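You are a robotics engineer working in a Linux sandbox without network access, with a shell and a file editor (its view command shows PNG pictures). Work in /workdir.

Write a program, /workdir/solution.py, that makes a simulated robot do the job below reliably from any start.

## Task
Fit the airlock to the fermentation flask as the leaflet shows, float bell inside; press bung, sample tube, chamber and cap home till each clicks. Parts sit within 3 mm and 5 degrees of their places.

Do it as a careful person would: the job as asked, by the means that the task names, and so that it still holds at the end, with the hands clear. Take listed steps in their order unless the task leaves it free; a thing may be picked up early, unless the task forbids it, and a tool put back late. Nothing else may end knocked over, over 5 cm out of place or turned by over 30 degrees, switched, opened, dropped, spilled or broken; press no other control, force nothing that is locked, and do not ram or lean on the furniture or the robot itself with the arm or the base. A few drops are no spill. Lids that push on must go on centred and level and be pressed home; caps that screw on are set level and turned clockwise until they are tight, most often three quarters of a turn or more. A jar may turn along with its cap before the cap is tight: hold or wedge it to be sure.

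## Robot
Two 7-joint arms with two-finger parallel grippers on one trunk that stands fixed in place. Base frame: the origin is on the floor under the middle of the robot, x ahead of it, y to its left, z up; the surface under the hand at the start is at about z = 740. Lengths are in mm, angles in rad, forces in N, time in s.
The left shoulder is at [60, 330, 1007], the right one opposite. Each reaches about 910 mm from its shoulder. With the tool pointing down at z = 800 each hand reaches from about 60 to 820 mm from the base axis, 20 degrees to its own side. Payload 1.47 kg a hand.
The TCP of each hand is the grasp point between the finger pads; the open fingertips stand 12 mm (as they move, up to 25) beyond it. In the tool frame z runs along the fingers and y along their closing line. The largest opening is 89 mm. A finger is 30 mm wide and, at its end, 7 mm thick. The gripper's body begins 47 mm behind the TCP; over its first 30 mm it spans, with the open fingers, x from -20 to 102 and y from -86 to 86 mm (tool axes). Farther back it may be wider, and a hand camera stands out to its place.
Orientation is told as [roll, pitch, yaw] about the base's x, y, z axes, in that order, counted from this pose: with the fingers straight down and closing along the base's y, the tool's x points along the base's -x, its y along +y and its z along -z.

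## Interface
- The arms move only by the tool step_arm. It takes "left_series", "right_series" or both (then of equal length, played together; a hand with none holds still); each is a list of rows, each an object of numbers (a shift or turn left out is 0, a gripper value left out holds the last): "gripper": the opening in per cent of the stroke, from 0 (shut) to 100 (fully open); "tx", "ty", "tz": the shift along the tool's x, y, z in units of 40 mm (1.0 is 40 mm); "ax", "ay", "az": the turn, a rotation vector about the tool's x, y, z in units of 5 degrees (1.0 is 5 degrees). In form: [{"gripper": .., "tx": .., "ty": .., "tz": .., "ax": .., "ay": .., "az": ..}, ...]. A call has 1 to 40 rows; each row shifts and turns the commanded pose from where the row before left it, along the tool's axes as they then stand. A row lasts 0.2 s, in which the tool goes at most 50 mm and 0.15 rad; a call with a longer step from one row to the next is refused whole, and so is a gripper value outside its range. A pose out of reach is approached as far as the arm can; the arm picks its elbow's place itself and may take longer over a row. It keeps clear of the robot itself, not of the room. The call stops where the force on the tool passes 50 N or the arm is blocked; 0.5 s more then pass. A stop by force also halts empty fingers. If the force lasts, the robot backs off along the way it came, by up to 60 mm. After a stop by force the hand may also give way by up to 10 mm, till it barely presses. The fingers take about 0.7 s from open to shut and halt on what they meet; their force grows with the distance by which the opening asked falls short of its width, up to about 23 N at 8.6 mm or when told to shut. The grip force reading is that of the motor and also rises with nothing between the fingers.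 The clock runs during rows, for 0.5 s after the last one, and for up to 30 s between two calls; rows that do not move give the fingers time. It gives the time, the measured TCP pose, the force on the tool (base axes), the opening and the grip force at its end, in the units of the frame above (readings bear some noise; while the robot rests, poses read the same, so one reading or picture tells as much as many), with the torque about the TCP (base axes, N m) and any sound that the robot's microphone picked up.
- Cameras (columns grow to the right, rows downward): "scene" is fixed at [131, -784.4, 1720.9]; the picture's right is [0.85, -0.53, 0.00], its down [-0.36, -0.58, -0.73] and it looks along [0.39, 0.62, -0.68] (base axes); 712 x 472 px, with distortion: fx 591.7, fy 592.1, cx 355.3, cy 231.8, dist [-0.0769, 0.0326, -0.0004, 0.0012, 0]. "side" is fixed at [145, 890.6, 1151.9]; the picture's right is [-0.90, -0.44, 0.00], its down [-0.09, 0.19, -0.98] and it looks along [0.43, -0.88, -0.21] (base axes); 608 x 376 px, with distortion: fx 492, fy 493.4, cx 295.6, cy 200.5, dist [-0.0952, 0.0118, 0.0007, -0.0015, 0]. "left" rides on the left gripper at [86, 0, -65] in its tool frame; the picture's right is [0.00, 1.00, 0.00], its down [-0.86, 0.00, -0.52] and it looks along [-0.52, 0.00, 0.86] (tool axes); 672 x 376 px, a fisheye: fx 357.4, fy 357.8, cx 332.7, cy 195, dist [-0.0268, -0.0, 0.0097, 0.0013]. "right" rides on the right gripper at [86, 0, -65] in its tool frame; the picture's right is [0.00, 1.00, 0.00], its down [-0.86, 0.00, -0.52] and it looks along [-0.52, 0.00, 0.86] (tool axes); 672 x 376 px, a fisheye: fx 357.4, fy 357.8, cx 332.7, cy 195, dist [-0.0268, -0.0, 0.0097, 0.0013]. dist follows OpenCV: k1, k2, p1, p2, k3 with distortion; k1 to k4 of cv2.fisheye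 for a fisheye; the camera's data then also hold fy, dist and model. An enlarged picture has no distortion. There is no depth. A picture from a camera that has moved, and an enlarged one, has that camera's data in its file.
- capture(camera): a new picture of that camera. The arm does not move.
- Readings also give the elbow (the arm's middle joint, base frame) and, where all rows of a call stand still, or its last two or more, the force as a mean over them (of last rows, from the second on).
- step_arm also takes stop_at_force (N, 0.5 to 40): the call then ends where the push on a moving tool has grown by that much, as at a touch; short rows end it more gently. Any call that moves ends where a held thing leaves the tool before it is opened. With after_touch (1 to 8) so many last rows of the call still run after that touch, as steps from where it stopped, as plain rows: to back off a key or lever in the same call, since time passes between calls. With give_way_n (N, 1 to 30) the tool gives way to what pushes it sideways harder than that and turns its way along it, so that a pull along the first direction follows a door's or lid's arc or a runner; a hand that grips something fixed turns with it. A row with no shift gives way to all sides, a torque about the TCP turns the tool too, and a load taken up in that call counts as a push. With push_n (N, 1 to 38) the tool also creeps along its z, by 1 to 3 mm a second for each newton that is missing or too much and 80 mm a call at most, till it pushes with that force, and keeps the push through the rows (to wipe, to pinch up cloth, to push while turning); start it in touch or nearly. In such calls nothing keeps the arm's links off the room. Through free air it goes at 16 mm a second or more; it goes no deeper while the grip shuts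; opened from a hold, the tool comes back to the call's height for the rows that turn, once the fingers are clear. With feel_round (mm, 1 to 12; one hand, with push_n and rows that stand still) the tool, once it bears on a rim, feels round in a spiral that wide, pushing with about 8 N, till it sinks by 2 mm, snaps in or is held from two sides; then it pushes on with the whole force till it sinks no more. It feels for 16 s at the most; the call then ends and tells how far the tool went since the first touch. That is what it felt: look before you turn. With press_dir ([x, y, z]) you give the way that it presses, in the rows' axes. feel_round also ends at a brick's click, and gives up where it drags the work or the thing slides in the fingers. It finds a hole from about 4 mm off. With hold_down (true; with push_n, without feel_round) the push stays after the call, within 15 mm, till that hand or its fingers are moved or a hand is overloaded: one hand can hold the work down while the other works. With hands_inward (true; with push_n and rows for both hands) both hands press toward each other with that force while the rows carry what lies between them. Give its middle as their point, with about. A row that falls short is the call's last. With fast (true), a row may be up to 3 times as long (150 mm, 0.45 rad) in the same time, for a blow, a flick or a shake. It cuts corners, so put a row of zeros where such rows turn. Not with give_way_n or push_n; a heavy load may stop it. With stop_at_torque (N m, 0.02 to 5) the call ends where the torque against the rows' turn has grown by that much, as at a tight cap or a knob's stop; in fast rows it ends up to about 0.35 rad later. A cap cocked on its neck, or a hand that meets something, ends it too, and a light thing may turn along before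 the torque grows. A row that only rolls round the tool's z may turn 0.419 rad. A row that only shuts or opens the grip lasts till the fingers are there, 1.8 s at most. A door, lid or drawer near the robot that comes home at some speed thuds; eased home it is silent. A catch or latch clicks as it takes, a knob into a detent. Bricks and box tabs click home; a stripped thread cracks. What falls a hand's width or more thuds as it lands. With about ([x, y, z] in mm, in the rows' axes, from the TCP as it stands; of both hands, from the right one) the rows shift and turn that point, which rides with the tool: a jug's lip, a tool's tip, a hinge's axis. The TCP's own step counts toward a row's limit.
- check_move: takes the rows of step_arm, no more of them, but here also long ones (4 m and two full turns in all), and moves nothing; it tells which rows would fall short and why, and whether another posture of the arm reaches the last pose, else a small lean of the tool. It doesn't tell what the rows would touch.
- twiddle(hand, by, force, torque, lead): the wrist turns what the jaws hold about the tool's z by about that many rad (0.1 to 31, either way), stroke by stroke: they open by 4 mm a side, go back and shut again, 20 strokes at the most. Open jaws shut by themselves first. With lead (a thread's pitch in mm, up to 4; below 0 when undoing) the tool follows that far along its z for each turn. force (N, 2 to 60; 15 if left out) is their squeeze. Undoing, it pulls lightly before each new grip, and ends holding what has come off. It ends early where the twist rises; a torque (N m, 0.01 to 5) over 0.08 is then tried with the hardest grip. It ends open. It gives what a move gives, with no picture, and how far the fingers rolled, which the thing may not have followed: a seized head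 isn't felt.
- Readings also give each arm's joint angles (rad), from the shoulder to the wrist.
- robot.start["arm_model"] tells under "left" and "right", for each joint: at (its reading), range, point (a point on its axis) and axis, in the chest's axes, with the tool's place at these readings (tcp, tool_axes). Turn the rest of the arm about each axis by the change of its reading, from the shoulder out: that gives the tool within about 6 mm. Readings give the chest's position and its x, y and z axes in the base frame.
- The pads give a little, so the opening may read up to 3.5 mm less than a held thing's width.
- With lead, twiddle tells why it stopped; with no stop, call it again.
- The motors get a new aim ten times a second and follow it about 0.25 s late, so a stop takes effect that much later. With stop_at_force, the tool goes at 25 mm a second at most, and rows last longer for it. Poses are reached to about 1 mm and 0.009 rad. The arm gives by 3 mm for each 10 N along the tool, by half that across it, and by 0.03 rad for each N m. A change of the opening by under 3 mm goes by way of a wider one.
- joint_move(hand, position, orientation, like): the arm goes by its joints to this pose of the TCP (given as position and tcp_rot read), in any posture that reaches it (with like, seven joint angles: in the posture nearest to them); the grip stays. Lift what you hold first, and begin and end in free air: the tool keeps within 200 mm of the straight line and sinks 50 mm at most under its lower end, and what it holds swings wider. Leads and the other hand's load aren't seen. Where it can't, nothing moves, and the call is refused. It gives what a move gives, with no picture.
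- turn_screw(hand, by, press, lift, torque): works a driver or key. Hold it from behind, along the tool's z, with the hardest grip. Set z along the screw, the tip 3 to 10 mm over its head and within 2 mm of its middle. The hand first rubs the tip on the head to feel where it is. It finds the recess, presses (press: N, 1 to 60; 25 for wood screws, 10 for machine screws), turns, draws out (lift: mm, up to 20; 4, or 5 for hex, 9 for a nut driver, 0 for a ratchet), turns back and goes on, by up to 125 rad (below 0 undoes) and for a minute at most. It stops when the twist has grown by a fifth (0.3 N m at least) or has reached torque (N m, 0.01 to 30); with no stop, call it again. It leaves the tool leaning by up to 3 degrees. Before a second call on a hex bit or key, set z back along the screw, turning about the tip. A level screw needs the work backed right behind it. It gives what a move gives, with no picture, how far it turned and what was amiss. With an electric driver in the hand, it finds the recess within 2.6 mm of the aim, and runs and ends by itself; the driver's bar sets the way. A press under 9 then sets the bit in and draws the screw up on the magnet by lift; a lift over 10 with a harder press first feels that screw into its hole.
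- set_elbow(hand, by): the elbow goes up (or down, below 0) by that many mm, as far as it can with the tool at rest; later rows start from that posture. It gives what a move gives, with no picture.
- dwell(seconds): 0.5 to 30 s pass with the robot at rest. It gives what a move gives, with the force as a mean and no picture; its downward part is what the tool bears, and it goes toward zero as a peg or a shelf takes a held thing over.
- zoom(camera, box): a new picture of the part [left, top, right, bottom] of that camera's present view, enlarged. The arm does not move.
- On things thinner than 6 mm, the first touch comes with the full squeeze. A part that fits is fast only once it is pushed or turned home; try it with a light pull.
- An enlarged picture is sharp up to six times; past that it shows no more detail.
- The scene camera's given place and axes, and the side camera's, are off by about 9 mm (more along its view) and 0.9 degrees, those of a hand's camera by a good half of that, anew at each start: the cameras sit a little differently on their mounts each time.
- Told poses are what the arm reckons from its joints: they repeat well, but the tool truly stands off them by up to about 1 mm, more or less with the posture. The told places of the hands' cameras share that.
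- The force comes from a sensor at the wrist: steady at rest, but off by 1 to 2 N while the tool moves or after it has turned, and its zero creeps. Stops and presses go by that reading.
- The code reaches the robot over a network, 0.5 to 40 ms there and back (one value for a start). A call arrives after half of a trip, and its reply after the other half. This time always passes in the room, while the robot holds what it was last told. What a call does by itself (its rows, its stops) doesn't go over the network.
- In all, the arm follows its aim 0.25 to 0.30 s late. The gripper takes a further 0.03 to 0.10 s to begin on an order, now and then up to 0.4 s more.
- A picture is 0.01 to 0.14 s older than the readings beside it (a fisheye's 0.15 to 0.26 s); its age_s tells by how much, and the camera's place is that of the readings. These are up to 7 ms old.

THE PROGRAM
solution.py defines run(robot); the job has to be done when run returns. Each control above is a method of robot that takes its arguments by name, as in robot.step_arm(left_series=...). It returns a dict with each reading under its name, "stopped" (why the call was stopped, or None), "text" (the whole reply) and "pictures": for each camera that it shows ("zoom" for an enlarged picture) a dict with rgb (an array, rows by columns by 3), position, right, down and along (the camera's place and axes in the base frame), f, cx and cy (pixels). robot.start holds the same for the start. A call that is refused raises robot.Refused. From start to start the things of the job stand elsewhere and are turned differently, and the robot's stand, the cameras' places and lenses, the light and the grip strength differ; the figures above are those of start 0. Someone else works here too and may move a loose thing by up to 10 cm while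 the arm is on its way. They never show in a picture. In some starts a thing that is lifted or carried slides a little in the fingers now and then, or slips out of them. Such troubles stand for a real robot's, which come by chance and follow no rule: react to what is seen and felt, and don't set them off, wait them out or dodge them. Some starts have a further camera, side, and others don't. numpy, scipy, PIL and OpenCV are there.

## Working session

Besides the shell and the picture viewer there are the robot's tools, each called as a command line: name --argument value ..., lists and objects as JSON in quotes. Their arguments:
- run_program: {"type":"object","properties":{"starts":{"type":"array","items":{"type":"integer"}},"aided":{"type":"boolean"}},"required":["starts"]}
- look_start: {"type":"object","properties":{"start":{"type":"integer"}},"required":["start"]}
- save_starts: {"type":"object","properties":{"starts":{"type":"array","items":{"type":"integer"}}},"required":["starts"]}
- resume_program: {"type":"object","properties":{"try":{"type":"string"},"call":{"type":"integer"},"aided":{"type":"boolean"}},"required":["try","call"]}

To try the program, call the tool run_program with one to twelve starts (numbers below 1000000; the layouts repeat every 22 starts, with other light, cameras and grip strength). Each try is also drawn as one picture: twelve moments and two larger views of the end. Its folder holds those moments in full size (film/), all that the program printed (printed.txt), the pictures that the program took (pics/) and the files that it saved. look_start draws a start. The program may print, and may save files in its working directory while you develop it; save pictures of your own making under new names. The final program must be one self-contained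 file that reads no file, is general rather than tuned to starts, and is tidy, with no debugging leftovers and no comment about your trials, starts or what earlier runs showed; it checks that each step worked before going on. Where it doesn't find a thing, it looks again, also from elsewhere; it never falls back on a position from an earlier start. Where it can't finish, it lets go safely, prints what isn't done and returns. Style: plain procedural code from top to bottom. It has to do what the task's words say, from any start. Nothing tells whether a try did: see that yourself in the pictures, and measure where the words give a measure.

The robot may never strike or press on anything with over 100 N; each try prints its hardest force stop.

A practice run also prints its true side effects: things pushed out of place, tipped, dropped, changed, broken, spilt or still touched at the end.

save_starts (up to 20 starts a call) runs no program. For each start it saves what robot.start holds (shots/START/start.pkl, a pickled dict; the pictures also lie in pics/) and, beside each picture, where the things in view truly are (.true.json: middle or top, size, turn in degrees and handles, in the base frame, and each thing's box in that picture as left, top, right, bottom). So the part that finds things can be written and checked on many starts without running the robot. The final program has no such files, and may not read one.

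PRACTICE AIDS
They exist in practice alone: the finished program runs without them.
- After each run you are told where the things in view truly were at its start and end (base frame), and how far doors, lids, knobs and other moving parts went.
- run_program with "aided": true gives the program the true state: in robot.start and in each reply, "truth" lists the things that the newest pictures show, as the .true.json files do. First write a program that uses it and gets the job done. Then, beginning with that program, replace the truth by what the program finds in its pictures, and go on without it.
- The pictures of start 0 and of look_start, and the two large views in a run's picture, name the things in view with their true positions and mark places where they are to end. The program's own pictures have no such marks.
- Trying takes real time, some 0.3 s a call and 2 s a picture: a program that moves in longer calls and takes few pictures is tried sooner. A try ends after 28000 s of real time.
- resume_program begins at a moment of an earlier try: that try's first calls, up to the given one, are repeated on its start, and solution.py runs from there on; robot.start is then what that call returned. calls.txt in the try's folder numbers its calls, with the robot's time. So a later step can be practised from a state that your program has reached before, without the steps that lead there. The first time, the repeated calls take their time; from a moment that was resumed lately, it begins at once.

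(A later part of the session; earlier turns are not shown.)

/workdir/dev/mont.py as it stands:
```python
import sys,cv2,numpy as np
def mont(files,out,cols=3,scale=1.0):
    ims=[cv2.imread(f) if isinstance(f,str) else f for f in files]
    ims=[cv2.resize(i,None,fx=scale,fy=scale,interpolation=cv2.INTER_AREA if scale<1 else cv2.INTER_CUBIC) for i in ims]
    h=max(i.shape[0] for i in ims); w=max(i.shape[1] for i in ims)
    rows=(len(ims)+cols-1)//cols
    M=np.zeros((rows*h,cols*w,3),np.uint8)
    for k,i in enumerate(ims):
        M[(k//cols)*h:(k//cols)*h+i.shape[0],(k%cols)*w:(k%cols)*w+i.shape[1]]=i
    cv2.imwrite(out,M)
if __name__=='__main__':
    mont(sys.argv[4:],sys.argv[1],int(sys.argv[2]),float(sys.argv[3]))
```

```bash
cd /workdir && cat src/d_robot.py src/e_look.py
```

```text
# --------------------------------------------------------------- kinematics

def load_robot(start):
    READINGS.update(start)
    chest, axes = np.array(start["chest position"]), np.array(start["chest axes"])
    for hand in HANDS:
        model, lens = start["arm_model"][hand], start["pictures"][hand]
        ARMS[hand] = dict(
            at=np.array(model["at"]), range=np.array(model["range"]),
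            point=model["point"] @ axes + chest, axis=unit(model["axis"] @ axes),
            tcp=model["tcp"] @ axes + chest,
            tool=Rotation.from_matrix((model["tool_axes"] @ axes).T).as_matrix())
        CAMERAS[hand] = dict(eye=CAMERA_PLACE, axes=CAMERA_AXES, rgb=lens["rgb"], balance=1 / 255,
                             focal=np.array([lens["f"], lens["fy"]]), dist=np.array(lens["dist"]),
                             centre=np.array([lens["cx"], lens["cy"]]))


def arm_frames(hand, q):
    """Tool axes, TCP, joint places and joint axes for a batch of postures."""
    arm, points, axes = ARMS[hand], [], []
    R, t = np.tile(np.eye(3), (len(q), 1, 1)), np.zeros((len(q), 3))
    for point, axis, change in zip(arm["point"], arm["axis"], (q - arm["at"]).T):
        points.append(R @ point + t)
        axes.append(R @ axis)
        R = R @ Rotation.from_rotvec(change[:, None] * axis).as_matrix()
        t = points[-1] - R @ point
    return R @ arm["tool"], R @ arm["tcp"] + t, np.stack(points, 1), np.stack(axes, 1)


def postures(hand, R, p, seed=None):
    """Joint angles for a batch of tool poses, and whether each pose is reached."""
    arm = ARMS[hand]
    q = np.tile([0, 0.2, 0, 1.5, 0, 0.9, 0] if seed is None else seed, (len(p), 1))
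    if seed is None:
        out = (p - 200 * R[:, :, 2] - arm["point"][0]).T
        q[:, 0] = arm["axis"][0, 2] * np.arctan2(out[1], out[0])
        tool, _, _, axes = arm_frames(hand, q)
        q[:, 6] = np.arctan2((np.cross(tool[:, :, 1], R[:, :, 1]) * axes[:, 6]).sum(axis=1),
                             (tool[:, :, 1] * R[:, :, 1]).sum(axis=1))
    ease = np.array([1, 1, 0.3, 1, 1, 1, 1])
    for _ in range(25):
        tool, tcp, points, axes = arm_frames(hand, q)
        miss = np.hstack([(p - tcp) / 300, rotvec(R @ tool.transpose(0, 2, 1))])
        J = np.dstack([np.cross(axes, tcp[:, None] - points) / 300, axes]) * ease[:, None]
        gain = np.linalg.solve(J.transpose(0, 2, 1) @ J + 1e-3 * np.eye(6), miss[..., None])
        step = (J @ gain)[..., 0] * ease
        step /= np.maximum(np.abs(step).max(axis=1, keepdims=True) / 0.4, 1)
        q = np.clip(q + step, arm["range"][:, 0] + 0.1, arm["range"][:, 1] - 0.1)
    return q, np.linalg.norm(miss, axis=1) < 3e-3


def strain(q):
    """A cost for postures near the arm's limits, its full stretch or its wrist's dead point."""
    return (np.maximum(0.9 - q[..., 3], 0) * 4 + np.maximum(q[..., 3] - 2.7, 0) * 4
            + np.maximum(0.4 - q[..., 5], 0) * 4 + 0.2 * q[..., 4] ** 2 + 0.05 * q[..., 6] ** 2
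            + np.maximum(np.abs(q[..., 6]) - 2.4, 0) * 4)


# ---------------------------------------------------------------- clearance

def obstacles(*without):
    clouds = [skin(name) @ R.T + p for name, (R, p) in PLACES.items() if name not in without]
    return cKDTree(np.vstack(clouds + CLUTTER + [np.zeros((1, 3))]))


def hand_balls(opening):
    """Balls (x, y, z, radius) that cover the fingers, and balls that cover the rest of the hand."""
    y, tip = opening / 2, fingertip(opening)
    fingers = [(x, y + 3.5, tip - back, 3.5) for x in (-12, -4, 4, 12) for back in (3, 11, 20)]
    fingers += [(x, y + 7, tip - back, 9) for x in (-7, 7) for back in (22, 36)]
    body = [(0, y + 12, tip - 50, 17), (0, 35 + 0.39 * opening, -67, 19), (0, 28, -72, 29),
            (0, 20, -105, 38), (0, 14, -140, 44), (0, 0, -180, 50), (0, 0, -225, 52),
            (-46, 0, -96, 26), (-46, 0, -120, 26), (94, 0, -78, 26), (60, 0, -100, 14)]
    return [np.vstack([balls, np.multiply(balls, [1, -1, 1, 1])]) for balls in (fingers, body)]


def load_balls(name, R, p):
    profile = np.array(PROFILE[name], float)
    depth = np.linspace(0, length_of(name), 12)
    radius = np.interp(depth, -profile[:, 1], profile[:, 0])
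    return np.column_stack([p - depth[:, None] * R[:, 2], np.maximum(radius, 8)])


def gap(tree, centres, radii):
    free = tree.query(centres, distance_upper_bound=160, eps=0.05)[0]
    return (np.minimum(free, centres[..., 2] - TABLE) - radii).min(axis=-1)


def clearances(hand, q, opening, tree, load=None):
    """For each posture, the room round the fingers with their load and round the rest of the arm."""
    R, p, joints, _ = arm_frames(hand, q)
    fingers, body = hand_balls(opening)
    if load is not None:
        fingers = np.vstack([fingers, load_balls(*load)])
    fingers_gap, body_gap = (gap(tree, b[:, :3] @ R.transpose(0, 2, 1) + p[:, None], b[:, 3])
                             for b in (fingers, body))
    k = np.linspace(0, 1, 6)[:, None]
    forearm = joints[:, None, 3] * k + joints[:, None, 5] * (1 - k)
    wrist = (joints[:, None, 5] + p[:, None] - 230 * R[:, None, :, 2]) / 2
    return fingers_gap, np.minimum(body_gap, gap(tree, np.hstack([forearm, wrist]), 62))


# ------------------------------------------------------------------- motion

def act(robot, control, **arguments):
    reply = getattr(robot, control)(**arguments)
    READINGS.update(reply)
    SOUNDS.append(str(reply.get("heard")))
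    return reply


def tool_pose(hand):
    R = Rotation.from_euler("xyz", READINGS[hand + "_tcp_rot"]).as_matrix() * [-1, 1, -1]
    return R, np.array(READINGS[hand + "_position"], float)


def force_on(hand):
    return np.array(READINGS[hand + "_wrist_force"], float)


def held_pose(hand):
    (tool, tcp), (_, R, p) = tool_pose(hand), HELD[hand]
    return tool @ R, tool @ p + tcp


def lose_load(hand):
    """Note that the held part has fallen, somewhere under the hand."""
    if hand in HELD:
        name = HELD.pop(hand)[0]
        PLACES[name] = LYING, np.r_[tool_pose(hand)[1][:2], TABLE]
        LOST.add(name)


def follow(robot, hand, poses, guard=None):
    """Play the steps from each pose to the next. Returns whether the guard felt a touch."""
    rows = []
    for (R0, p0), (R1, p1) in zip(poses, poses[1:]):
        row = np.r_[(p1 - p0) @ R0 / 40, np.degrees(rotvec(R0.T @ R1)) / 5]
        rows.append(dict(zip(("tx", "ty", "tz", "ax", "ay", "az"), row.tolist())))
    options = dict(stop_at_force=guard) if guard else {}
    rows += [] if guard else [{}]
    for k in range(0, len(rows), 40):
        stopped = act(robot, "step_arm", **{hand + "_series": rows[k:k + 40]}, **options)["stopped"]
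        if stopped and "as was asked" in stopped:
            return True
        if stopped:
            if "left the tool" in stopped:
                lose_load(hand)
            raise Trouble(stopped)
    return False


def move(robot, hand, R, p, pace=25, guard=None):
    """Go straight to a pose, by pace mm a row."""
    R0, p0 = tool_pose(hand)
    spin = rotvec(R @ R0.T)
    count = int(max(np.linalg.norm(p - p0) / pace, np.linalg.norm(spin) / 0.1)) + 1
    poses = [(turn(k * spin) @ R0, p0 + k * (p - p0)) for k in np.linspace(0, 1, count + 1)]
    return follow(robot, hand, poses, guard)


def shift(robot, hand, by, pace=25, guard=None):
    R, p = tool_pose(hand)
    return move(robot, hand, R, p + by, pace, guard)


def settle(robot, hand, R, p, within=0.6):
    """Take up what is left of the way to a pose close by."""
    for _ in range(4):
        now, at = tool_pose(hand)
        if np.linalg.norm(at - p) < within and np.linalg.norm(rotvec(R @ now.T)) < within / 100:
            return
        if np.linalg.norm(at - p) > 25:
            break
        move(robot, hand, R, p)
    if np.linalg.norm(tool_pose(hand)[1] - p) > 2 + within:
        raise Trouble("the arm does not reach its aim")


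def set_fingers(robot, hand, opening):
    act(robot, "step_arm", **{hand + "_series": [dict(gripper=min(100 * opening / STROKE, 100))]})


def change_posture(robot, hand, R, p):
    q = postures(hand, R[None], p[None])[0][0]
    orientation = Rotation.from_matrix(R * [-1, 1, -1]).as_euler("xyz")
    stopped = act(robot, "joint_move", hand=hand, position=p.tolist(),
                  orientation=orientation.tolist(), like=q.tolist())["stopped"]
    if stopped:
        raise Trouble(stopped)


def ways_up(hand, R, p):
    """Postures at a pose and at places above it, some drawn in toward the shoulder."""
    inward = unit((ARMS[hand]["point"][0] - p) * [1, 1, 0])
    offsets = [(0, 0), (50, 0), (110, 0), (180, 0), (260, 0), (340, 0), (60, 70), (150, 70),
               (250, 110), (350, 150)]
    places = np.array([p + rise * UP + pull * inward for rise, pull in offsets])
    seed = postures(hand, R[None], p[None])[0][0]
    q, reached = postures(hand, np.tile(R, (len(places), 1, 1)), places, seed)
    if not reached[0]:
        raise Trouble("a pose is out of reach")
    return q[reached & (places[:, 2] < max(1230, p[2] + 1))]


def leg_costs(hand, starts, ends, tree, least):
    """The cost of going by the joints from each of starts to each of ends."""
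    k = np.linspace(0, 1, 14 if len(starts) > 1 and len(ends) > 1 else 8)[:, None]
    q = starts[:, None, None] * (1 - k) + ends[None, :, None] * k
    flat, shape = q.reshape(-1, 7), q.shape[:3]
    room = np.minimum(*clearances(hand, flat, READINGS[hand + "_opening"], tree, HELD.get(hand)))
    steps = np.linalg.norm(np.diff(arm_frames(hand, flat)[1].reshape(*shape, 3), axis=2), axis=-1)
    crowding = (np.maximum(90 - room, 0) / 25) ** 2 + strain(flat)
    blocked = (room < least).reshape(shape).any(axis=2)
    return (steps.sum(axis=2) + 20) * (1 + crowding.reshape(shape).mean(axis=2)) + 1e6 * blocked


def travel(robot, hand, R, p):
    """Go to a pose through free air, up and over whatever stands in the way."""
    tree, starts, ends = obstacles(), ways_up(hand, *tool_pose(hand)), ways_up(hand, R, p)
    room = clearances(hand, np.array([starts[0], ends[0]]), READINGS[hand + "_opening"], tree,
                      HELD.get(hand))
    least = np.minimum(np.minimum(*room) - 3, 25)
    cost = (leg_costs(hand, starts[:1], starts, tree, least[0]).T
            + leg_costs(hand, starts, ends, tree, least.min())
            + leg_costs(hand, ends, ends[:1], tree, least[1]).T)
    if cost.min() >= 1e6:
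        raise Trouble("there is no free way for the arm")
    i, j = np.unravel_index(cost.argmin(), cost.shape)
    corners = np.array([starts[0], starts[i], ends[j], ends[0]])
    q = np.vstack([np.linspace(a, b, 60) for a, b in zip(corners, corners[1:])])
    axes, places = arm_frames(hand, q)[:2]
    turns = np.linalg.norm(rotvec(axes[1:] @ axes[:-1].transpose(0, 2, 1)), axis=1)
    rows = np.cumsum(np.r_[0, np.maximum(np.linalg.norm(np.diff(places, axis=0), axis=1) / 35,
                                         turns / 0.11)])
    pace = np.minimum(np.arange(int(rows[-1]) + 3) + 1, 3)
    marks = np.cumsum(np.r_[0, np.minimum(pace, pace[::-1])])
    q = np.column_stack([np.interp(marks / marks[-1] * rows[-1], rows, joint) for joint in q.T])
    follow(robot, hand, list(zip(*arm_frames(hand, q)[:2])))
    settle(robot, hand, R, p, within=2)


def park_pose(hand):
    return tool_axes(45 * SIDE[hand], 10), np.array([340, 590 * SIDE[hand], 1150.0])


def park(robot, hand):
    """Take a hand out of the way and bring its elbow back up."""
    R, p = park_pose(hand)
    if np.linalg.norm(tool_pose(hand)[1] - p) > 30:
        travel(robot, hand, R, p)
        if abs(READINGS[hand + "_joint angles"][2]) > 0.8:
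            change_posture(robot, hand, R, p)


def reach(robot, hand, R, p):
    park(robot, HANDS[hand == "left"])
    travel(robot, hand, R, p)


# ------------------------------------------------------------------ cameras

def take_picture(robot, hand, box=None):
    """A view: the picture, where it was taken from, and what may hide things in it."""
    camera = CAMERAS[hand]
    if box is None:
        picture = act(robot, "capture", camera=hand)["pictures"][hand]
        view, rgb = {key: camera[key] for key in ("focal", "centre", "dist")}, picture["rgb"]
        bluish = rgb[(rgb[..., 2] > 1.12 * rgb[..., 0] + 2) & (rgb[..., 2] > 50)]
        if len(bluish) > rgb.size / 15:
            camera["balance"] = TABLE_COLOUR / np.median(bluish, axis=0)
    else:
        picture = act(robot, "zoom", camera=hand, box=[int(v) for v in box])["pictures"]["zoom"]
        view = dict(focal=np.full(2, picture["f"]), dist=None,
                    centre=np.array([picture["cx"], picture["cy"]]))
    tool, tcp = tool_pose(hand)
    things = {name: pose for name, pose in PLACES.items() if name not in LOST}
    if hand in HELD:
        things[HELD[hand][0]] = held_pose(hand)
    return dict(view, rgb=picture["rgb"], balance=camera["balance"], things=things,
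                eye=tool @ camera["eye"] + tcp, axes=tool @ camera["axes"], tool=(tool, tcp),
                fingers=finger_boxes(READINGS[hand + "_opening"]))


def close_up(robot, hand, points, margin):
    """An enlarged view of these points and of margin mm round them."""
    (tool, tcp), camera = tool_pose(hand), CAMERAS[hand]
    points = (points - tcp) @ tool
    uv = project(camera, points)
    pad = margin * camera["focal"][0] / np.linalg.norm(points - camera["eye"], axis=1)[:, None]
    low, high = (uv - pad).min(axis=0), (uv + pad).max(axis=0)
    size = np.array(camera["rgb"].shape[1::-1])
    half = np.clip((high - low).max() / 2, 56, size[1] / 2)
    middle = np.clip((low + high) / 2, half, size - half)
    return take_picture(robot, hand, np.r_[middle - half, middle + half])


def calibrate_camera(robot, hand):
    """Find how the camera sits on its mount from where it sees the open fingers."""
    views = []
    for side, box in ((-1, (80, 226, 230, 376)), (1, (435, 226, 585, 376))):
        views.append(dict(take_picture(robot, hand, box), eye=CAMERA_PLACE, axes=CAMERA_AXES,
                          ends=FINGER_EDGES * [1, side, 1]))
    right, down, along = CAMERA_AXES.T
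    shifts = np.vstack([lattice(14 * right, 14 * down, 29) + d * along for d in range(-24, 25, 3)])
    scores = sum(edge_score(view, segments(view["ends"], 5), UPRIGHT, np.zeros(3), 5, shifts)
                 for view in views)
    R, p, share = refine(views, lambda view, R, p: segments(view["ends"], 16), UPRIGHT,
                         shifts[scores.argmax()], twists(5 * np.eye(3), np.eye(3)),
                         (14, 10, 6, 4, 2.5, 2.5, 2.5))
    if share > 0.75:
        CAMERAS[hand].update(eye=(CAMERA_PLACE - p) @ R, axes=R.T @ CAMERA_AXES)
    return share > 0.75
```

```bash
cd /workdir && cat src/f_fit.py src/g_plan.py
```

```text
# ------------------------------------------------------------ finding things

def fit(view, name, guesses, a, b, freedom, keep=3):
    """The best pose of a thing in a view, and how well its edges bear it out (0 to 1).

    Each guessed pose is tried at shifts of up to a and b, and the best few are refined.
    """
    scale = view["focal"][0] / np.linalg.norm(guesses[0][1] - view["eye"])
    span = scale * max(np.linalg.norm(a), np.linalg.norm(b))
    blur = 2 if span < 25 or scale < 2.5 else 3 if span < 45 else 5
    shifts = lattice(a, b, int(np.clip(span / blur, 2, 22)) * 2 + 1)
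    rough = []
    for R, p in guesses:
        scores = edge_score(view, outline(name, view, R, p, 30), R, p, blur, shifts)
        for _ in range(keep):
            best = shifts[scores.argmax()]
            rough.append((scores.max(), R, p + best))
            scores[np.linalg.norm(shifts - best, axis=1) * scale < 2 * blur] = 0
    fine = []
    for _, R, p in sorted(rough, key=lambda entry: -entry[0])[:keep]:
        R, p, share = refine([view], lambda view, R, p: outline(name, view, R, p), R, p, freedom,
                             (2 * blur, 1.5 * blur, 4, 2.5, 2.5))
        fine.append((R, p, share))
    return max(fine, key=lambda entry: entry[2])


def colour_mask(view, name):
    """The pixels that have the colour of a thing, or of the table."""
    if "hsv" not in view:
        rgb = cv2.GaussianBlur(view["rgb"].astype(np.float32), (0, 0), 1) * view["balance"]
        view["hsv"] = cv2.split(cv2.cvtColor(np.float32(rgb), cv2.COLOR_RGB2HSV))
    hue, saturation, value = view["hsv"]
    if name == "table":
        return (hue > 185) & (hue < 245) & (saturation > 0.18) & (value > 0.2)
    if name in HUES:
        low, high, least = HUES[name]
        return ((hue - low) % 360 < high - low) & (saturation > least) & (value > 0.15)
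    return (saturation < 0.2) & (value > 0.36)


def hull_of(uv):
    hull = cv2.convexHull(np.float32(uv))
    moments = cv2.moments(hull)
    area = moments["m00"] + 1e-6
    return hull, area, np.array([moments["m10"], moments["m01"]]) / area


def resting_poses(name, fallen):
    """The ways a thing may rest, each as its axes and the height of the middle of its top."""
    if name == "stand":
        return [(yawed(yaw), TABLE + length_of(name)) for yaw in range(0, 180, 10)]
    poses = [(UPRIGHT, TABLE + length_of(name))] if name not in HANGING else []
    if name in HANGING:
        poses.append((UPRIGHT, TABLE + length_of("stand") + HANGING[name]))
    if fallen:
        poses += [(yawed(yaw) @ LYING, TABLE + radius_of(name)) for yaw in range(0, 360, 15)]
        poses += [(LYING @ LYING, TABLE)] if name != "tube" else []
    return poses


def coloured_points(name):
    points = skin(name, radius_of(name) / 4)
    if name == "flask":
        return points[np.hypot(points[:, 0], points[:, 1]) > RING_RADIUS + 6]
    return points[points[:, 2] >= -HANGING[name]] if name == "tube" else points


def shows_colour(view, name, R, p):
    uv = project(view, coloured_points(name) * [0.85, 0.85, 1] @ R.T + p)
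    return name not in HUES or sample(np.float32(colour_mask(view, name)), uv).mean() > 0.3


def blob_guesses(view, name, fallen):
    """For each patch of a thing's colour, the poses in which the thing would cover it."""
    points = coloured_points(name)
    mask = cv2.morphologyEx(np.uint8(colour_mask(view, name)), cv2.MORPH_OPEN, np.ones((3, 3)))
    table, middle, found = colour_mask(view, "table"), points.mean(axis=0), []
    for contour in cv2.findContours(mask, cv2.RETR_EXTERNAL, cv2.CHAIN_APPROX_NONE)[0]:
        hull, area, centre = hull_of(contour)
        around = contour[:, 0] + 6 * unit(contour[:, 0] - centre)
        around = np.int32(around[in_picture(view, around)])
        if area < 20 or (name != "tube" and table[around[:, 1], around[:, 0]].sum() < len(contour) / 5):
            continue
        poses = []
        for R, z in resting_poses(name, fallen):
            level = z + R[2] @ middle
            p = at_height(view, centre, level) - R @ middle
            model, size, offset = hull_of(project(view, points @ R.T + p))
            p = p + at_height(view, centre, level) - at_height(view, offset, level)
            common = cv2.intersectConvexConvex(hull, model + np.float32(centre - offset))[0]
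            poses.append((common / (area + size - common), R, p))
            if not 0.2 < area / size < 5:
                break
        best = max(pose[0] for pose in poses)
        if best > 0.5:
            found.append((best, [(R, p) for overlap, R, p in poses if overlap > 0.8 * best]))
    return [poses for _, poses in sorted(found, key=lambda entry: -entry[0])[:3]]


def seat_of(name):
    base, offset = SEAT[name]
    return PLACES[base][0] @ offset + PLACES[base][1]


def holder_guesses(name):
    """The poses in which a part would hang in the stand."""
    if name not in HANGING or "stand" in LOST:
        return []
    R, p = PLACES["stand"]
    tops = [p + R @ [x, 0, HANGING[name]] for x in (STAND_HOLE, -STAND_HOLE)]
    taken = [PLACES[other][1] for other in HANGING if other in PLACES and other not in LOST]
    return [[(UPRIGHT, top)] for top in tops if all(np.hypot(*(top - t)[:2]) > 15 for t in taken)]


def landmarks(name, R, p):
    """Points that span what is to be seen of a thing."""
    points = skin(name, radius_of(name) / 2)
    if name in HANGING and R[2, 2] > 0.9:
        points = points[points[:, 2] > -min(HANGING[name], 60) - 1]
    return points @ R.T + p


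def fit_resting(view, name, guesses, span):
    """Fit a thing that rests on something, up to span mm from one of the guessed poses."""
    x, y = np.eye(3)[:2]
    if name == "bung" and span > 5:
        guesses = [(R @ yawed(yaw), p) for R, p in guesses for yaw in range(0, 360, 10)]
    turns = [5 * UP] + ([0.5 * x, 0.5 * y] if name in SEAT else [])
    return fit(view, name, guesses, span * x, span * y, twists([3 * x, 3 * y, 0.5 * UP], turns))


def confirm(robot, hand, name, guesses, span):
    """Look closely for a thing about the guessed poses and note its place if it is there."""
    points = np.vstack([landmarks(name, *pose) for pose in guesses])
    (tool, tcp), camera = tool_pose(hand), CAMERAS[hand]
    if in_picture(camera, project(camera, (points - tcp) @ tool)).mean() < 0.7:
        return False
    view = close_up(robot, hand, points, span)
    R, p, share = fit_resting(view, name, guesses, span)
    found = share > GOOD_FIT and shows_colour(view, name, R, p)
    if found:
        if name == "flask":
            for part in FITTED:
                PLACES[part] = PLACES[part][0], PLACES[part][1] + (p - PLACES[name][1]) * [1, 1, 0]
        PLACES[name] = R, p
        LOST.discard(name)
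    return found


def search(robot, hand, view, name, fallen=False):
    """Find a thing anywhere in a wide view."""
    guesses = holder_guesses(name)
    if name != "chamber":
        guesses += blob_guesses(view, name, fallen)
    return any(confirm(robot, hand, name, poses, 10) for poses in guesses)


def map_clutter(views):
    """Fill with points the space over the table that no view shows to be free.

    What the views cannot bound from above is a leaflet, which leans back from its front edge.
    """
    grid = np.moveaxis(np.mgrid[300:1100:12, -700:900:12, TABLE + 4:TABLE + 290:12], 0, -1)
    free, seen = np.zeros(grid.shape[:3], bool), np.zeros(grid.shape[:2], bool)
    for view in views:
        mask = np.uint8(colour_mask(view, "table"))
        for name, (R, p) in PLACES.items():
            hull = np.int32(hull_of(project(view, skin(name, 8) @ R.T + p))[0])
            cv2.polylines(cv2.fillPoly(mask, [hull], 1), [hull], True, 1, 12)
        mask = cv2.erode(cv2.medianBlur(mask, 5), np.ones((5, 5)))
        uv, (tool, tcp) = project(view, grid), view["tool"]
        free |= in_picture(view, uv) & (sample(mask, uv) > 0)
        hidden = behind_boxes(view["fingers"], (view["eye"] - tcp) @ tool,
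                              (grid[:, :, 0].reshape(-1, 3) - tcp) @ tool).reshape(seen.shape)
        seen |= in_picture(view, uv[:, :, 0]) & ~ndimage.binary_dilation(hidden, iterations=3)
    bare = np.argwhere(ndimage.binary_erosion(free[:, :, 0], iterations=2))[:, ::-1]
    top = cv2.convexHull(np.int32(np.vstack([bare, bare + [0, 40]])))
    seen = ndimage.maximum_filter1d(seen, 21, axis=0, origin=10)
    seen &= cv2.fillPoly(np.zeros(seen.shape, np.uint8), [top], 1) > 0
    endless = seen & ~free.any(axis=2)
    ceiling = TABLE + np.where(endless, 15 + LEAFLET_SLOPE * 12 * np.cumsum(endless, axis=0), 300)
    filled = (np.cumsum(free, axis=2) == 0) & seen[..., None] & (grid[..., 2] < ceiling[..., None])
    CLUTTER[:] = [grid[filled]]


# ----------------------------------------------------------------- planning

def pose_costs(hand, R, p, rises, opening, tree, load=None):
    """For a batch of tool poses, the cost of coming down on each through these heights."""
    cost = np.zeros(len(p))
    for rise in rises:
        q, reached = postures(hand, R, p + rise * UP)
        fingers, body = clearances(hand, q, opening, tree, load)
        crowding = (np.maximum(50 - body, 0) / 20) ** 2 + (np.maximum(20 - fingers, 0) / 15) ** 2
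        cost += (strain(q) + crowding) / len(rises) + 1e3 * (~reached | (fingers < 0) | (body < 6))
    return cost


def overlook(robot, point, height, azimuth=0, hands=HANDS):
    """Bring a hand's camera to about this height over a point. Returns the hand."""
    options, tree = [], obstacles()
    for lean in (0, 15, 30):
        for turned in (0, -40, 40):
            R = tool_axes(azimuth + turned, 31 + lean)
            eye = point + height * (UP - np.tan(np.radians(lean)) * heading(azimuth + turned))
            options.append((R, eye - R @ CAMERA_PLACE, lean / 10 + abs(turned) / 30))
    R, p, bias = map(np.array, zip(*options))
    costs = np.array([bias + pose_costs(hand, R, p, [0], STROKE, tree, HELD.get(hand))
                      + np.linalg.norm(tool_pose(hand)[1] - point) / 500 for hand in hands])
    h, k = np.unravel_index(costs.argmin(), costs.shape)
    if costs[h, k] >= 1e3:
        raise Trouble("a place cannot be looked at")
    reach(robot, hands[h], R[k], p[k])
    return hands[h]


def pad_point(limits):
    """Where on the pads to take a part's axis, as (x, distance from the fingertips, margin).

    Each limit is a direction in the tool frame and how far the fingers may reach that way.
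    """
    x, back = np.mgrid[-12:12.1:0.5, 0:20.1:0.5].reshape(2, -1)
    margin = np.minimum(back, 0.8 * (15 - np.abs(x)))
    for way, most in limits:
        corner = 15 * abs(way[0]) - x * way[0] + np.maximum(back * way[2], (back - 40) * way[2])
        margin[corner > most] = -1
    k = (margin + 0.02 * back - 0.02 * np.abs(x)).argmax()
    return x[k], back[k], margin[k]


def grasp_pose(name, R, p, azimuth, tilt):
    """The tool pose that grips a part from this side, and how well the pads then cover it."""
    lying = abs(R[2, 2]) < 0.7
    if lying:
        azimuth = bearing(R[:, 2]) + 180 * (abs(wrap(azimuth - bearing(R[:, 2]))) > 90)
    tool, (depth, deepest) = tool_axes(azimuth, tilt), GRIP[name][int(lying)]
    if R[2, 2] < -0.7:
        depth = deepest - 3
    middle = p - depth * R[:, 2]
    limits = [(-UP @ tool, middle[2] - TABLE - 2)]
    if R[2, 2] > -0.7:
        limits.append((-R[:, 2] @ tool, deepest - depth))
    x, back, margin = pad_point(limits)
    return tool, middle - tool @ [x, 0, fingertip(2 * radius_of(name)) - back], margin


def in_hand(name, tool, tcp, R, p):
    return name, tool.T @ R, (p - tcp) @ tool


def release_top(load):
    """Where the top of a held part is once it is as far into its seat as the fingers allow."""
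    name, R, p = load
    tip = fingertip(2 * radius_of(name))
    lowest = max((p - [x, 0, z]) @ R[:, 2] for x in (-15, 15) for z in (tip, tip - 40))
    short = lowest + 1.5 - SEAT[name][1][2] if name in ("tube", "bell") else 0
    return seat_of(name) + max(short, 0) * UP


def entry_top(name):
    """Where the top of a part is when its lower end meets what it goes into."""
    return seat_of(name) + (length_of(name) - SEAT[name][1][2]) * UP


def placing(hand, load, axes, top, rise, tree):
    """The best tool pose that brings a held part to a pose, turned any way about the vertical."""
    name, Rh, ph = load
    tools = np.array([yawed(yaw) @ axes @ Rh.T for yaw in range(0, 360, 15)])
    tcps = top - tools @ ph
    costs = pose_costs(hand, tools, tcps, (0, rise), 2 * radius_of(name) + 10, tree)
    k = costs.argmin()
    return costs[k], tools[k], tcps[k]


def placing_on_flask(hand, load, tree):
    top = release_top(load)
    return placing(hand, load, UPRIGHT, top, entry_top(load[0])[2] + 30 - top[2], tree)


def plan_grasp(name):
    """The hand, azimuth and tilt with which to take a part to the flask."""
    (R, p), tree, plans = PLACES[name], obstacles(name), []
    lift = length_of(name) - HANGING[name] + 30 if name in HANGING else 100
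    for tilt in range(0, 50, 10):
        azimuths = np.arange(-150, 151, 15)
        grasps = [grasp_pose(name, R, p, azimuth, tilt) for azimuth in azimuths]
        tools, tcps, margins = map(np.array, zip(*grasps))
        for hand in HANDS:
            costs = pose_costs(hand, tools, tcps, (0, 40, lift), 2 * radius_of(name) + 18, tree)
            k = costs.argmin()
            onward = placing_on_flask(hand, in_hand(name, tools[k], tcps[k], R, p), tree)[0]
            plans.append((costs[k] + onward + (tilt / 30) ** 2, hand, azimuths[k], tilt))
    if min(plans)[0] >= 1e3:
        raise Trouble(f"no hand can take the {name} to the flask")
    return min(plans)[1:]
```

```bash
cd /workdir && cat src/h_job.py dev/hooks.py dev/ov.py dev/build.sh
```

```text
# ------------------------------------------------------------------ the job

def search_view(robot, hand, fallen):
    view = take_picture(robot, hand)
    for name in THINGS:
        if name in LOST:
            search(robot, hand, view, name, fallen and name in SEAT)
    return view


def find_lost(robot, fallen=True):
    """Look from one place after another, first where they last were, until all things are found."""
    last = [(*PLACES[name][1][:2], 0) for name in THINGS if name in LOST and name in PLACES]
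    for x, y, azimuth in last[:1] + LOOKOUTS:
        if LOST:
            search_view(robot, overlook(robot, np.array([x, y, TABLE]), 430, azimuth), fallen)
    if LOST:
        raise Trouble("not found: " + ", ".join(LOST))


def survey(robot):
    """Go over the table with both hands' cameras: calibrate them and find what is there."""
    LOST.update(THINGS)
    views = []
    for hand in HANDS:
        calibrated = False
        for x in (700, 550, 420):
            overlook(robot, np.array([x, 200 * SIDE[hand], TABLE]), 460, hands=[hand])
            calibrated = calibrated or calibrate_camera(robot, hand)
            views.append(search_view(robot, hand, False))
        if not calibrated:
            raise Trouble(f"the {hand} camera does not show its fingers")
    find_lost(robot, False)
    map_clutter(views)


def check_place(robot, hand, name, span, pose=None):
    """Make sure that a thing is where it was, and note its place more exactly."""
    if not confirm(robot, hand, name, [pose or PLACES[name]], span):
        LOST.update(thing for thing in PLACES if thing not in FITTED)
        raise Trouble(f"the {name} is not where it was")


def see_load(hand, view, slack):
    """Note how the held part sits in the fingers, which may be up to slack mm off."""
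    name, (tool, tcp), (R, p) = HELD[hand][0], tool_pose(hand), held_pose(hand)
    pivot = tcp + tool[:, 2] * (fingertip(2 * radius_of(name)) - 6)
    tips = [turn(np.radians(a) * tool[:, 1]) for a in np.linspace(-slack, slack, 2 * slack + 1)]
    guesses = [(tip @ R, pivot + tip @ (p - pivot)) for tip in tips]
    axis, across = R[:, 2], tool[:, 1]
    freedom = twists([3 * axis, across, 3 * np.cross(axis, across)],
                     [3 * across, np.cross(axis, across), 5 * axis])
    R, p, share = fit(view, name, guesses, slack * axis, slack / 2 * np.cross(axis, across), freedom)
    if share > GOOD_FIT:
        HELD[hand] = in_hand(name, tool, tcp, R, p)
    return share > GOOD_FIT


def check_grip(hand):
    name = HELD[hand][0]
    if abs(READINGS[hand + "_opening"] - 2 * radius_of(name)) > 4.5:
        lose_load(hand)
        raise Trouble(f"the {name} is not in the fingers")


def check_load(robot, hand):
    """Make sure that the fingers still hold their part, and see how it sits."""
    name, (R, p) = HELD[hand][0], held_pose(hand)
    view = close_up(robot, hand, skin(name, 6) @ R.T + p, 6)
    check_grip(hand)
    if not see_load(hand, view, 4) and not see_load(hand, view, 14):
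        raise Trouble(f"the {name} cannot be made out in the fingers")


def grip(robot, name):
    """Close a hand on a part. Returns the hand."""
    hand, azimuth, tilt = plan_grasp(name)
    tool, tcp, _ = grasp_pose(name, *PLACES[name], azimuth, tilt)
    set_fingers(robot, hand, 2 * radius_of(name) + 18)
    reach(robot, hand, tool, tcp + (GRIP[name][0][1] + 45) * UP)
    for height, span in ((GRIP[name][0][1] + 8, 10), (0, 5), (0, 4)):
        check_place(robot, hand, name, span)
        tool, tcp, _ = grasp_pose(name, *PLACES[name], azimuth, tilt)
        if move(robot, hand, tool, tcp + height * UP, 5, guard=6):
            raise Trouble(f"the hand met something on its way to the {name}")
    settle(robot, hand, tool, tcp)
    set_fingers(robot, hand, 0)
    HELD[hand] = in_hand(name, *tool_pose(hand), *PLACES.pop(name))
    check_grip(hand)
    return hand


def lift(robot, hand):
    name = HELD[hand][0]
    height = length_of(name) - HANGING[name] + 25 if name in HANGING else 50
    if shift(robot, hand, height * UP, 5, guard=8):
        raise Trouble(f"the {name} does not come free")
    check_load(robot, hand)


def bring_to(robot, hand, top):
    """Bring the held part upright to where its top is at this point."""
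    (tool, tcp), (R, p) = tool_pose(hand), held_pose(hand)
    righting = swing(R[:, 2], UP)
    if move(robot, hand, righting @ tool, top + righting @ (tcp - p), 5, guard=6):
        raise Trouble(f"the {HELD[hand][0]} met something over the flask")


def line_up(robot, hand):
    """Carry the held part to the flask and bring it upright just over its seat."""
    name = HELD[hand][0]
    base = SEAT[name][0]
    cost, tool, _ = placing_on_flask(hand, HELD[hand], obstacles())
    if cost >= 1e3:
        raise Trouble(f"the hand cannot bring the {name} to the flask")
    aside = -unit(tool[:, 0] * [1, 1, 0])
    reach(robot, hand, tool, entry_top(name) + 35 * UP + 45 * aside - tool @ HELD[hand][2])
    check_load(robot, hand)
    check_place(robot, hand, "flask", 10)
    if base != "flask":
        check_place(robot, hand, base, 10)
    bring_to(robot, hand, entry_top(name) + 8 * UP + (5 + radius_of(name) / 2) * aside)
    check_load(robot, hand)
    check_place(robot, hand, base, 3)
    bring_to(robot, hand, entry_top(name) + 5 * UP)


def clicked():
    return any("snap" in sound or "click" in sound for sound in SOUNDS)


def press_home(robot, hand):
    """Push the held part down until it clicks."""
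    rest = force_on(hand)
    for _ in range(16):
        if clicked() or (force_on(hand) - rest)[2] > 28:
            break
        shift(robot, hand, -1.5 * UP)
    return clicked()


def let_go(robot, hand):
    name = HELD[hand][0]
    PLACES[name] = held_pose(hand)
    del HELD[hand]
    set_fingers(robot, hand, 2 * radius_of(name) + 12)
    shift(robot, hand, 50 * UP, 12)


def insert(robot, hand):
    name, goal = HELD[hand][0], release_top(HELD[hand])
    shift(robot, hand, (goal - held_pose(hand)[1]) * UP, 4, guard=6)
    if held_pose(hand)[1][2] > goal[2] + 6:
        raise Trouble(f"the {name} met something on its way in")
    if name != "bell":
        press_home(robot, hand)
    let_go(robot, hand)
    check_place(robot, hand, name, 6, (UPRIGHT, seat_of(name)))


def back_off(robot):
    """Raise the hands straight up, clear of all that stands on the table."""
    for hand in HANDS:
        R, p = tool_pose(hand)
        places = p + np.arange(10, 300, 10)[:, None] * UP
        reached = postures(hand, np.tile(R, (len(places), 1, 1)), places)[1]
        places = places[np.cumprod(reached & (places[:, 2] < 1100)) > 0]
        if len(places):
            move(robot, hand, R, places[-1], 15)


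def assemble(robot, name):
    SOUNDS.clear()
    for _ in range(3):
        try:
            find_lost(robot)
            if not HELD:
                lift(robot, grip(robot, name))
            hand = next(iter(HELD))
            line_up(robot, hand)
            insert(robot, hand)
            if name == "bell" or clicked():
                FITTED.append(name)
                return
        except Trouble as trouble:
            print(f"{name}: {trouble}")
            back_off(robot)
    raise Trouble(f"the {name} would not go in")


def run(robot):
    load_robot(robot.start)
    try:
        for hand in HANDS:
            change_posture(robot, hand, *park_pose(hand))
        survey(robot)
        for name in SEAT:
            assemble(robot, name)
        for hand in HANDS:
            park(robot, hand)
    except (Trouble, robot.Refused) as trouble:
        print("Not done:", ", ".join(name for name in SEAT if name not in FITTED), "-", trouble)


# ======================= development hooks
import pickle,time,traceback
np.set_printoptions(precision=1,suppress=True,linewidth=200)
TRUE={}; SHOT=[0]; FITS=[]; CALLS=[0]
LOGF=open('log.txt','w')
def say(*a): print(f"[{READINGS['time_s']:.0f}|{CALLS[0]}]",*a,flush=True,file=LOGF)
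_act=act
def act(robot,control,**k):
    CALLS[0]+=1
    r=_act(robot,control,**k)
    if control in('capture','zoom'):
        TRUE.clear()
        for t in r.get('truth') or []:
            if t['name']!='sachet stand': TRUE[t['name'].split()[-1]]=t
    if r.get('heard'): say('   HEARD',r['heard'])
    if r.get('stopped'): say('   STOP',r['stopped'][:110],np.array(r['left_wrist_force']),np.array(r['right_wrist_force']))
    if 'short' in r['text']: say('   SHORT',[l for l in r['text'].split('\n') if 'short' in l])
    return r
_fit=fit
def fit(view,name,guesses,*a,**k):
    t0=time.process_time()
    R,p,share=_fit(view,name,guesses,*a,**k)
    im=np.clip(view['rgb'][:,:,::-1]*1.3,0,255).astype(np.uint8).copy()
    P,T=outline(name,view,R,p,90)
    if len(P):
        for u,v in project(view,P@R.T+p): cv2.circle(im,(int(u*8),int(v*8)),9,(0,255,255),-1,cv2.LINE_AA,3)
    SHOT[0]+=1; cv2.putText(im,f'{SHOT[0]} {name} {share:.2f}',(5,25),0,.8,(255,255,255),2); cv2.imwrite(f'f{SHOT[0]:03d}_{name}.jpg',im)
    v={k:x for k,x in view.items() if isinstance(k,str) and k!='hsv'}; v['rgb']=cv2.imencode('.jpg',v['rgb'],[1,95])[1]; v['things']=dict(v['things'])
    pickle.dump((v,name,guesses,a,k,(R,p,share),TRUE.get(name)),open(f'f{SHOT[0]:03d}.pkl','wb'))
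    e=''
    if name in TRUE:
        c=p-R[:,2]*length_of(name)/2; e=f"err {c-TRUE[name]['centre']} tilt {TRUE[name].get('tilt')}"
    g=guesses[len(guesses)//2]
    say(f"   fit{SHOT[0]} {name} {share:.2f} n{len(P)} {p} d{p-g[1]} tilt {angle(R[:,2],UP):.1f} {e} cpu {time.process_time()-t0:.1f}")
    return R,p,share
def traced(f):
    def g(*a,**k):
        t0=time.process_time()
        try: r=f(*a,**k)
        except Trouble as e:
            say('TROUBLE in',f.__name__,e); raise
        say(f.__name__,[x for x in a if isinstance(x,str)],'->',r if isinstance(r,(str,bool,tuple)) and len(str(r))<120 else '',f'cpu {time.process_time()-t0:.1f}')
        return r
    return g
for n in 'calibrate_camera survey find_lost plan_grasp grip lift line_up press_home insert assemble lay_down'.split():
    if n in globals(): globals()[n]=traced(globals()[n])
_follow=follow
def follow(robot,hand,poses,guard=None):
    r=_follow(robot,hand,poses,guard)
    if hand in HELD and (len(poses)<=2 or guard): say('      top',held_pose(hand)[1],'F',force_on(hand),READINGS[hand+'_opening'])
    return r
_run=run
def run(robot):
    try: _run(robot)
    except Exception: say(traceback.format_exc()); raise
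    say('END',FITTED,f'cpu {time.process_time():.0f}')

    print('RESULT',FITTED)
import sys,pickle,glob,time
sys.path.insert(0,'/workdir/dev')
from mont import mont
exec(''.join(open(f).read() for f in sorted(glob.glob('/workdir/src/[a-z]_*.py'))))
np.set_printoptions(precision=2,suppress=True,linewidth=170)
def draw(view,name,R,p,im=None,col=(0,255,255),gain=1.4,count=90):
    if im is None: im=np.clip(view['rgb'][:,:,::-1]*gain,0,255).astype(np.uint8).copy()
    P,T=outline(name,view,R,p,count)
    for u,v in project(view,P@R.T+p): cv2.circle(im,(int(u*8),int(v*8)),8,col,-1,cv2.LINE_AA,3)
    return im
#!/bin/bash
cd /workdir; cat src/[a-z]_*.py "$@" > solution.py; python3 -c "import ast;ast.parse(open('solution.py').read())"; wc -l solution.py
```

```bash
cd /workdir && ls runs | tail -20 && cat runs/014_start2/log.txt | tail -60; ls runs/014_start2
```

```text
010_start1
010_start10
010_start13
010_start2
010_start3
010_start4
010_start7
010_start8
010_start9
011_start11
011_start12
011_start15
012_start0
012_start1
012_start2
013_start2
014_start0
014_start1
014_start2
014_start3
[11|5] calibrate_camera ['left'] ->  cpu 0.2
[11|7]    fit1 stand 0.90 n296 [ 601.3 -230.7  874.8] d[ 0.6 -2.4 -0.2] tilt 0.0  cpu 0.1
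[11|8]    fit2 bung 0.87 n251 [699.  -39.8 771.9] d[-0.6 -0.2 -0.1] tilt 0.1 err [-0.9 -1.8 -0.1] tilt 0 cpu 0.3
[11|9]    fit3 tube 0.94 n609 [ 579.9 -203.2  896.7] d[ 0.  -0.2 -0.1] tilt 0.0 err [-2.2 -3.2 -0.3] tilt 0 cpu 0.1
[11|10]    fit4 bell 0.87 n239 [635.5 215.4 775. ] d[ 0.3 -1.   0. ] tilt 0.2 err [-1.6 -1.6  0.5] tilt 0 cpu 0.1
[11|11]    fit5 cap 0.90 n241 [ 728.7 -130.1  753. ] d[-1.1 -0.3 -0. ] tilt 0.1 err [-1.3 -2.1  0.5] tilt 0 cpu 0.1
[15|14]    fit6 flask 0.86 n230 [ 416.8 -159.5  905. ] d[-1.8 -6.3 -0. ] tilt 0.0 err [-0.2 -0.5  0.5] tilt 0 cpu 0.0
[25|20] calibrate_camera ['right'] ->  cpu 0.2
[25|22]    fit7 chamber 0.84 n531 [ 623.7 -254.8  960.7] d[ 0.9  3.5 -0.1] tilt 0.3 err [-1.6  0.3 -0.3] tilt 0 cpu 0.1
[30|26] find_lost [] ->  cpu 0.0
[30|26] survey [] ->  cpu 2.0
[30|26] find_lost [] ->  cpu 0.0
[30|26] plan_grasp ['bung'] -> ('right', np.int64(30), 10) cpu 0.8
[36|29]    fit8 bung 0.93 n224 [699.7 -38.3 771.8] d[ 0.6  1.5 -0.1] tilt 0.4 err [-0.3 -0.3 -0.2] tilt 0 cpu 0.8
[39|31]    fit9 bung 0.81 n226 [700.3 -38.4 773.1] d[ 0.7 -0.1  1.3] tilt 0.2 err [ 0.4 -0.4  1.1] tilt 0 cpu 0.1
[40|33]    fit10 bung 0.79 n237 [700.2 -38.5 772.7] d[-0.1 -0.1 -0.5] tilt 0.4 err [ 0.3 -0.4  0.7] tilt 0 cpu 0.1
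[47|39] grip ['bung'] -> right cpu 2.0
[50|40]       top [701.  -37.8 823. ] F [ 0.  -0.4 -0.7] 51.4
[50|41]    fit11 bung 0.77 n223 [700.3 -38.9 822.3] d[-0.6 -1.1 -0.6] tilt 0.4 err [-0.6  0.2  0.3] tilt 0 cpu 0.1
[50|41] lift ['right'] ->  cpu 0.2
[52|42]    STOP stopped in row 9 (right hand): the held thing left the tool; the commanded pose is now the measured one [ 1.3 -1.2 -0.9] [ 1.1 -2.1  0.5]
[52|42] TROUBLE in line_up stopped in row 9 (right hand): the held thing left the tool; the commanded pose is now the measured one
[57|46]    fit12 bung 0.89 n265 [654.3  28.1 740.1] d[ 18.1   2.8 -25.9] tilt 179.7 err [-0.7  1.   0.1] tilt 180 cpu 10.0
[57|46] find_lost [] ->  cpu 10.3
[57|46] TROUBLE in plan_grasp no hand can take the bung to the flask
[57|46] TROUBLE in grip no hand can take the bung to the flask
[70|47] find_lost [] ->  cpu 0.0
[70|47] TROUBLE in plan_grasp no hand can take the bung to the flask
[70|47] TROUBLE in grip no hand can take the bung to the flask
[70|47] TROUBLE in assemble the bung would not go in
[70|47] END [] cpu 17
calls.txt
f001.pkl
f001_stand.jpg
f002.pkl
f002_bung.jpg
f003.pkl
f003_tube.jpg
f004.pkl
f004_bell.jpg
f005.pkl
f005_cap.jpg
f006.pkl
f006_flask.jpg
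f007.pkl
f007_chamber.jpg
f008.pkl
f008_bung.jpg
f009.pkl
f009_bung.jpg
f010.pkl
f010_bung.jpg
f011.pkl
f011_bung.jpg
f012.pkl
f012_bung.jpg
film
film.png
log.txt
pics
printed.txt
solution.py
```

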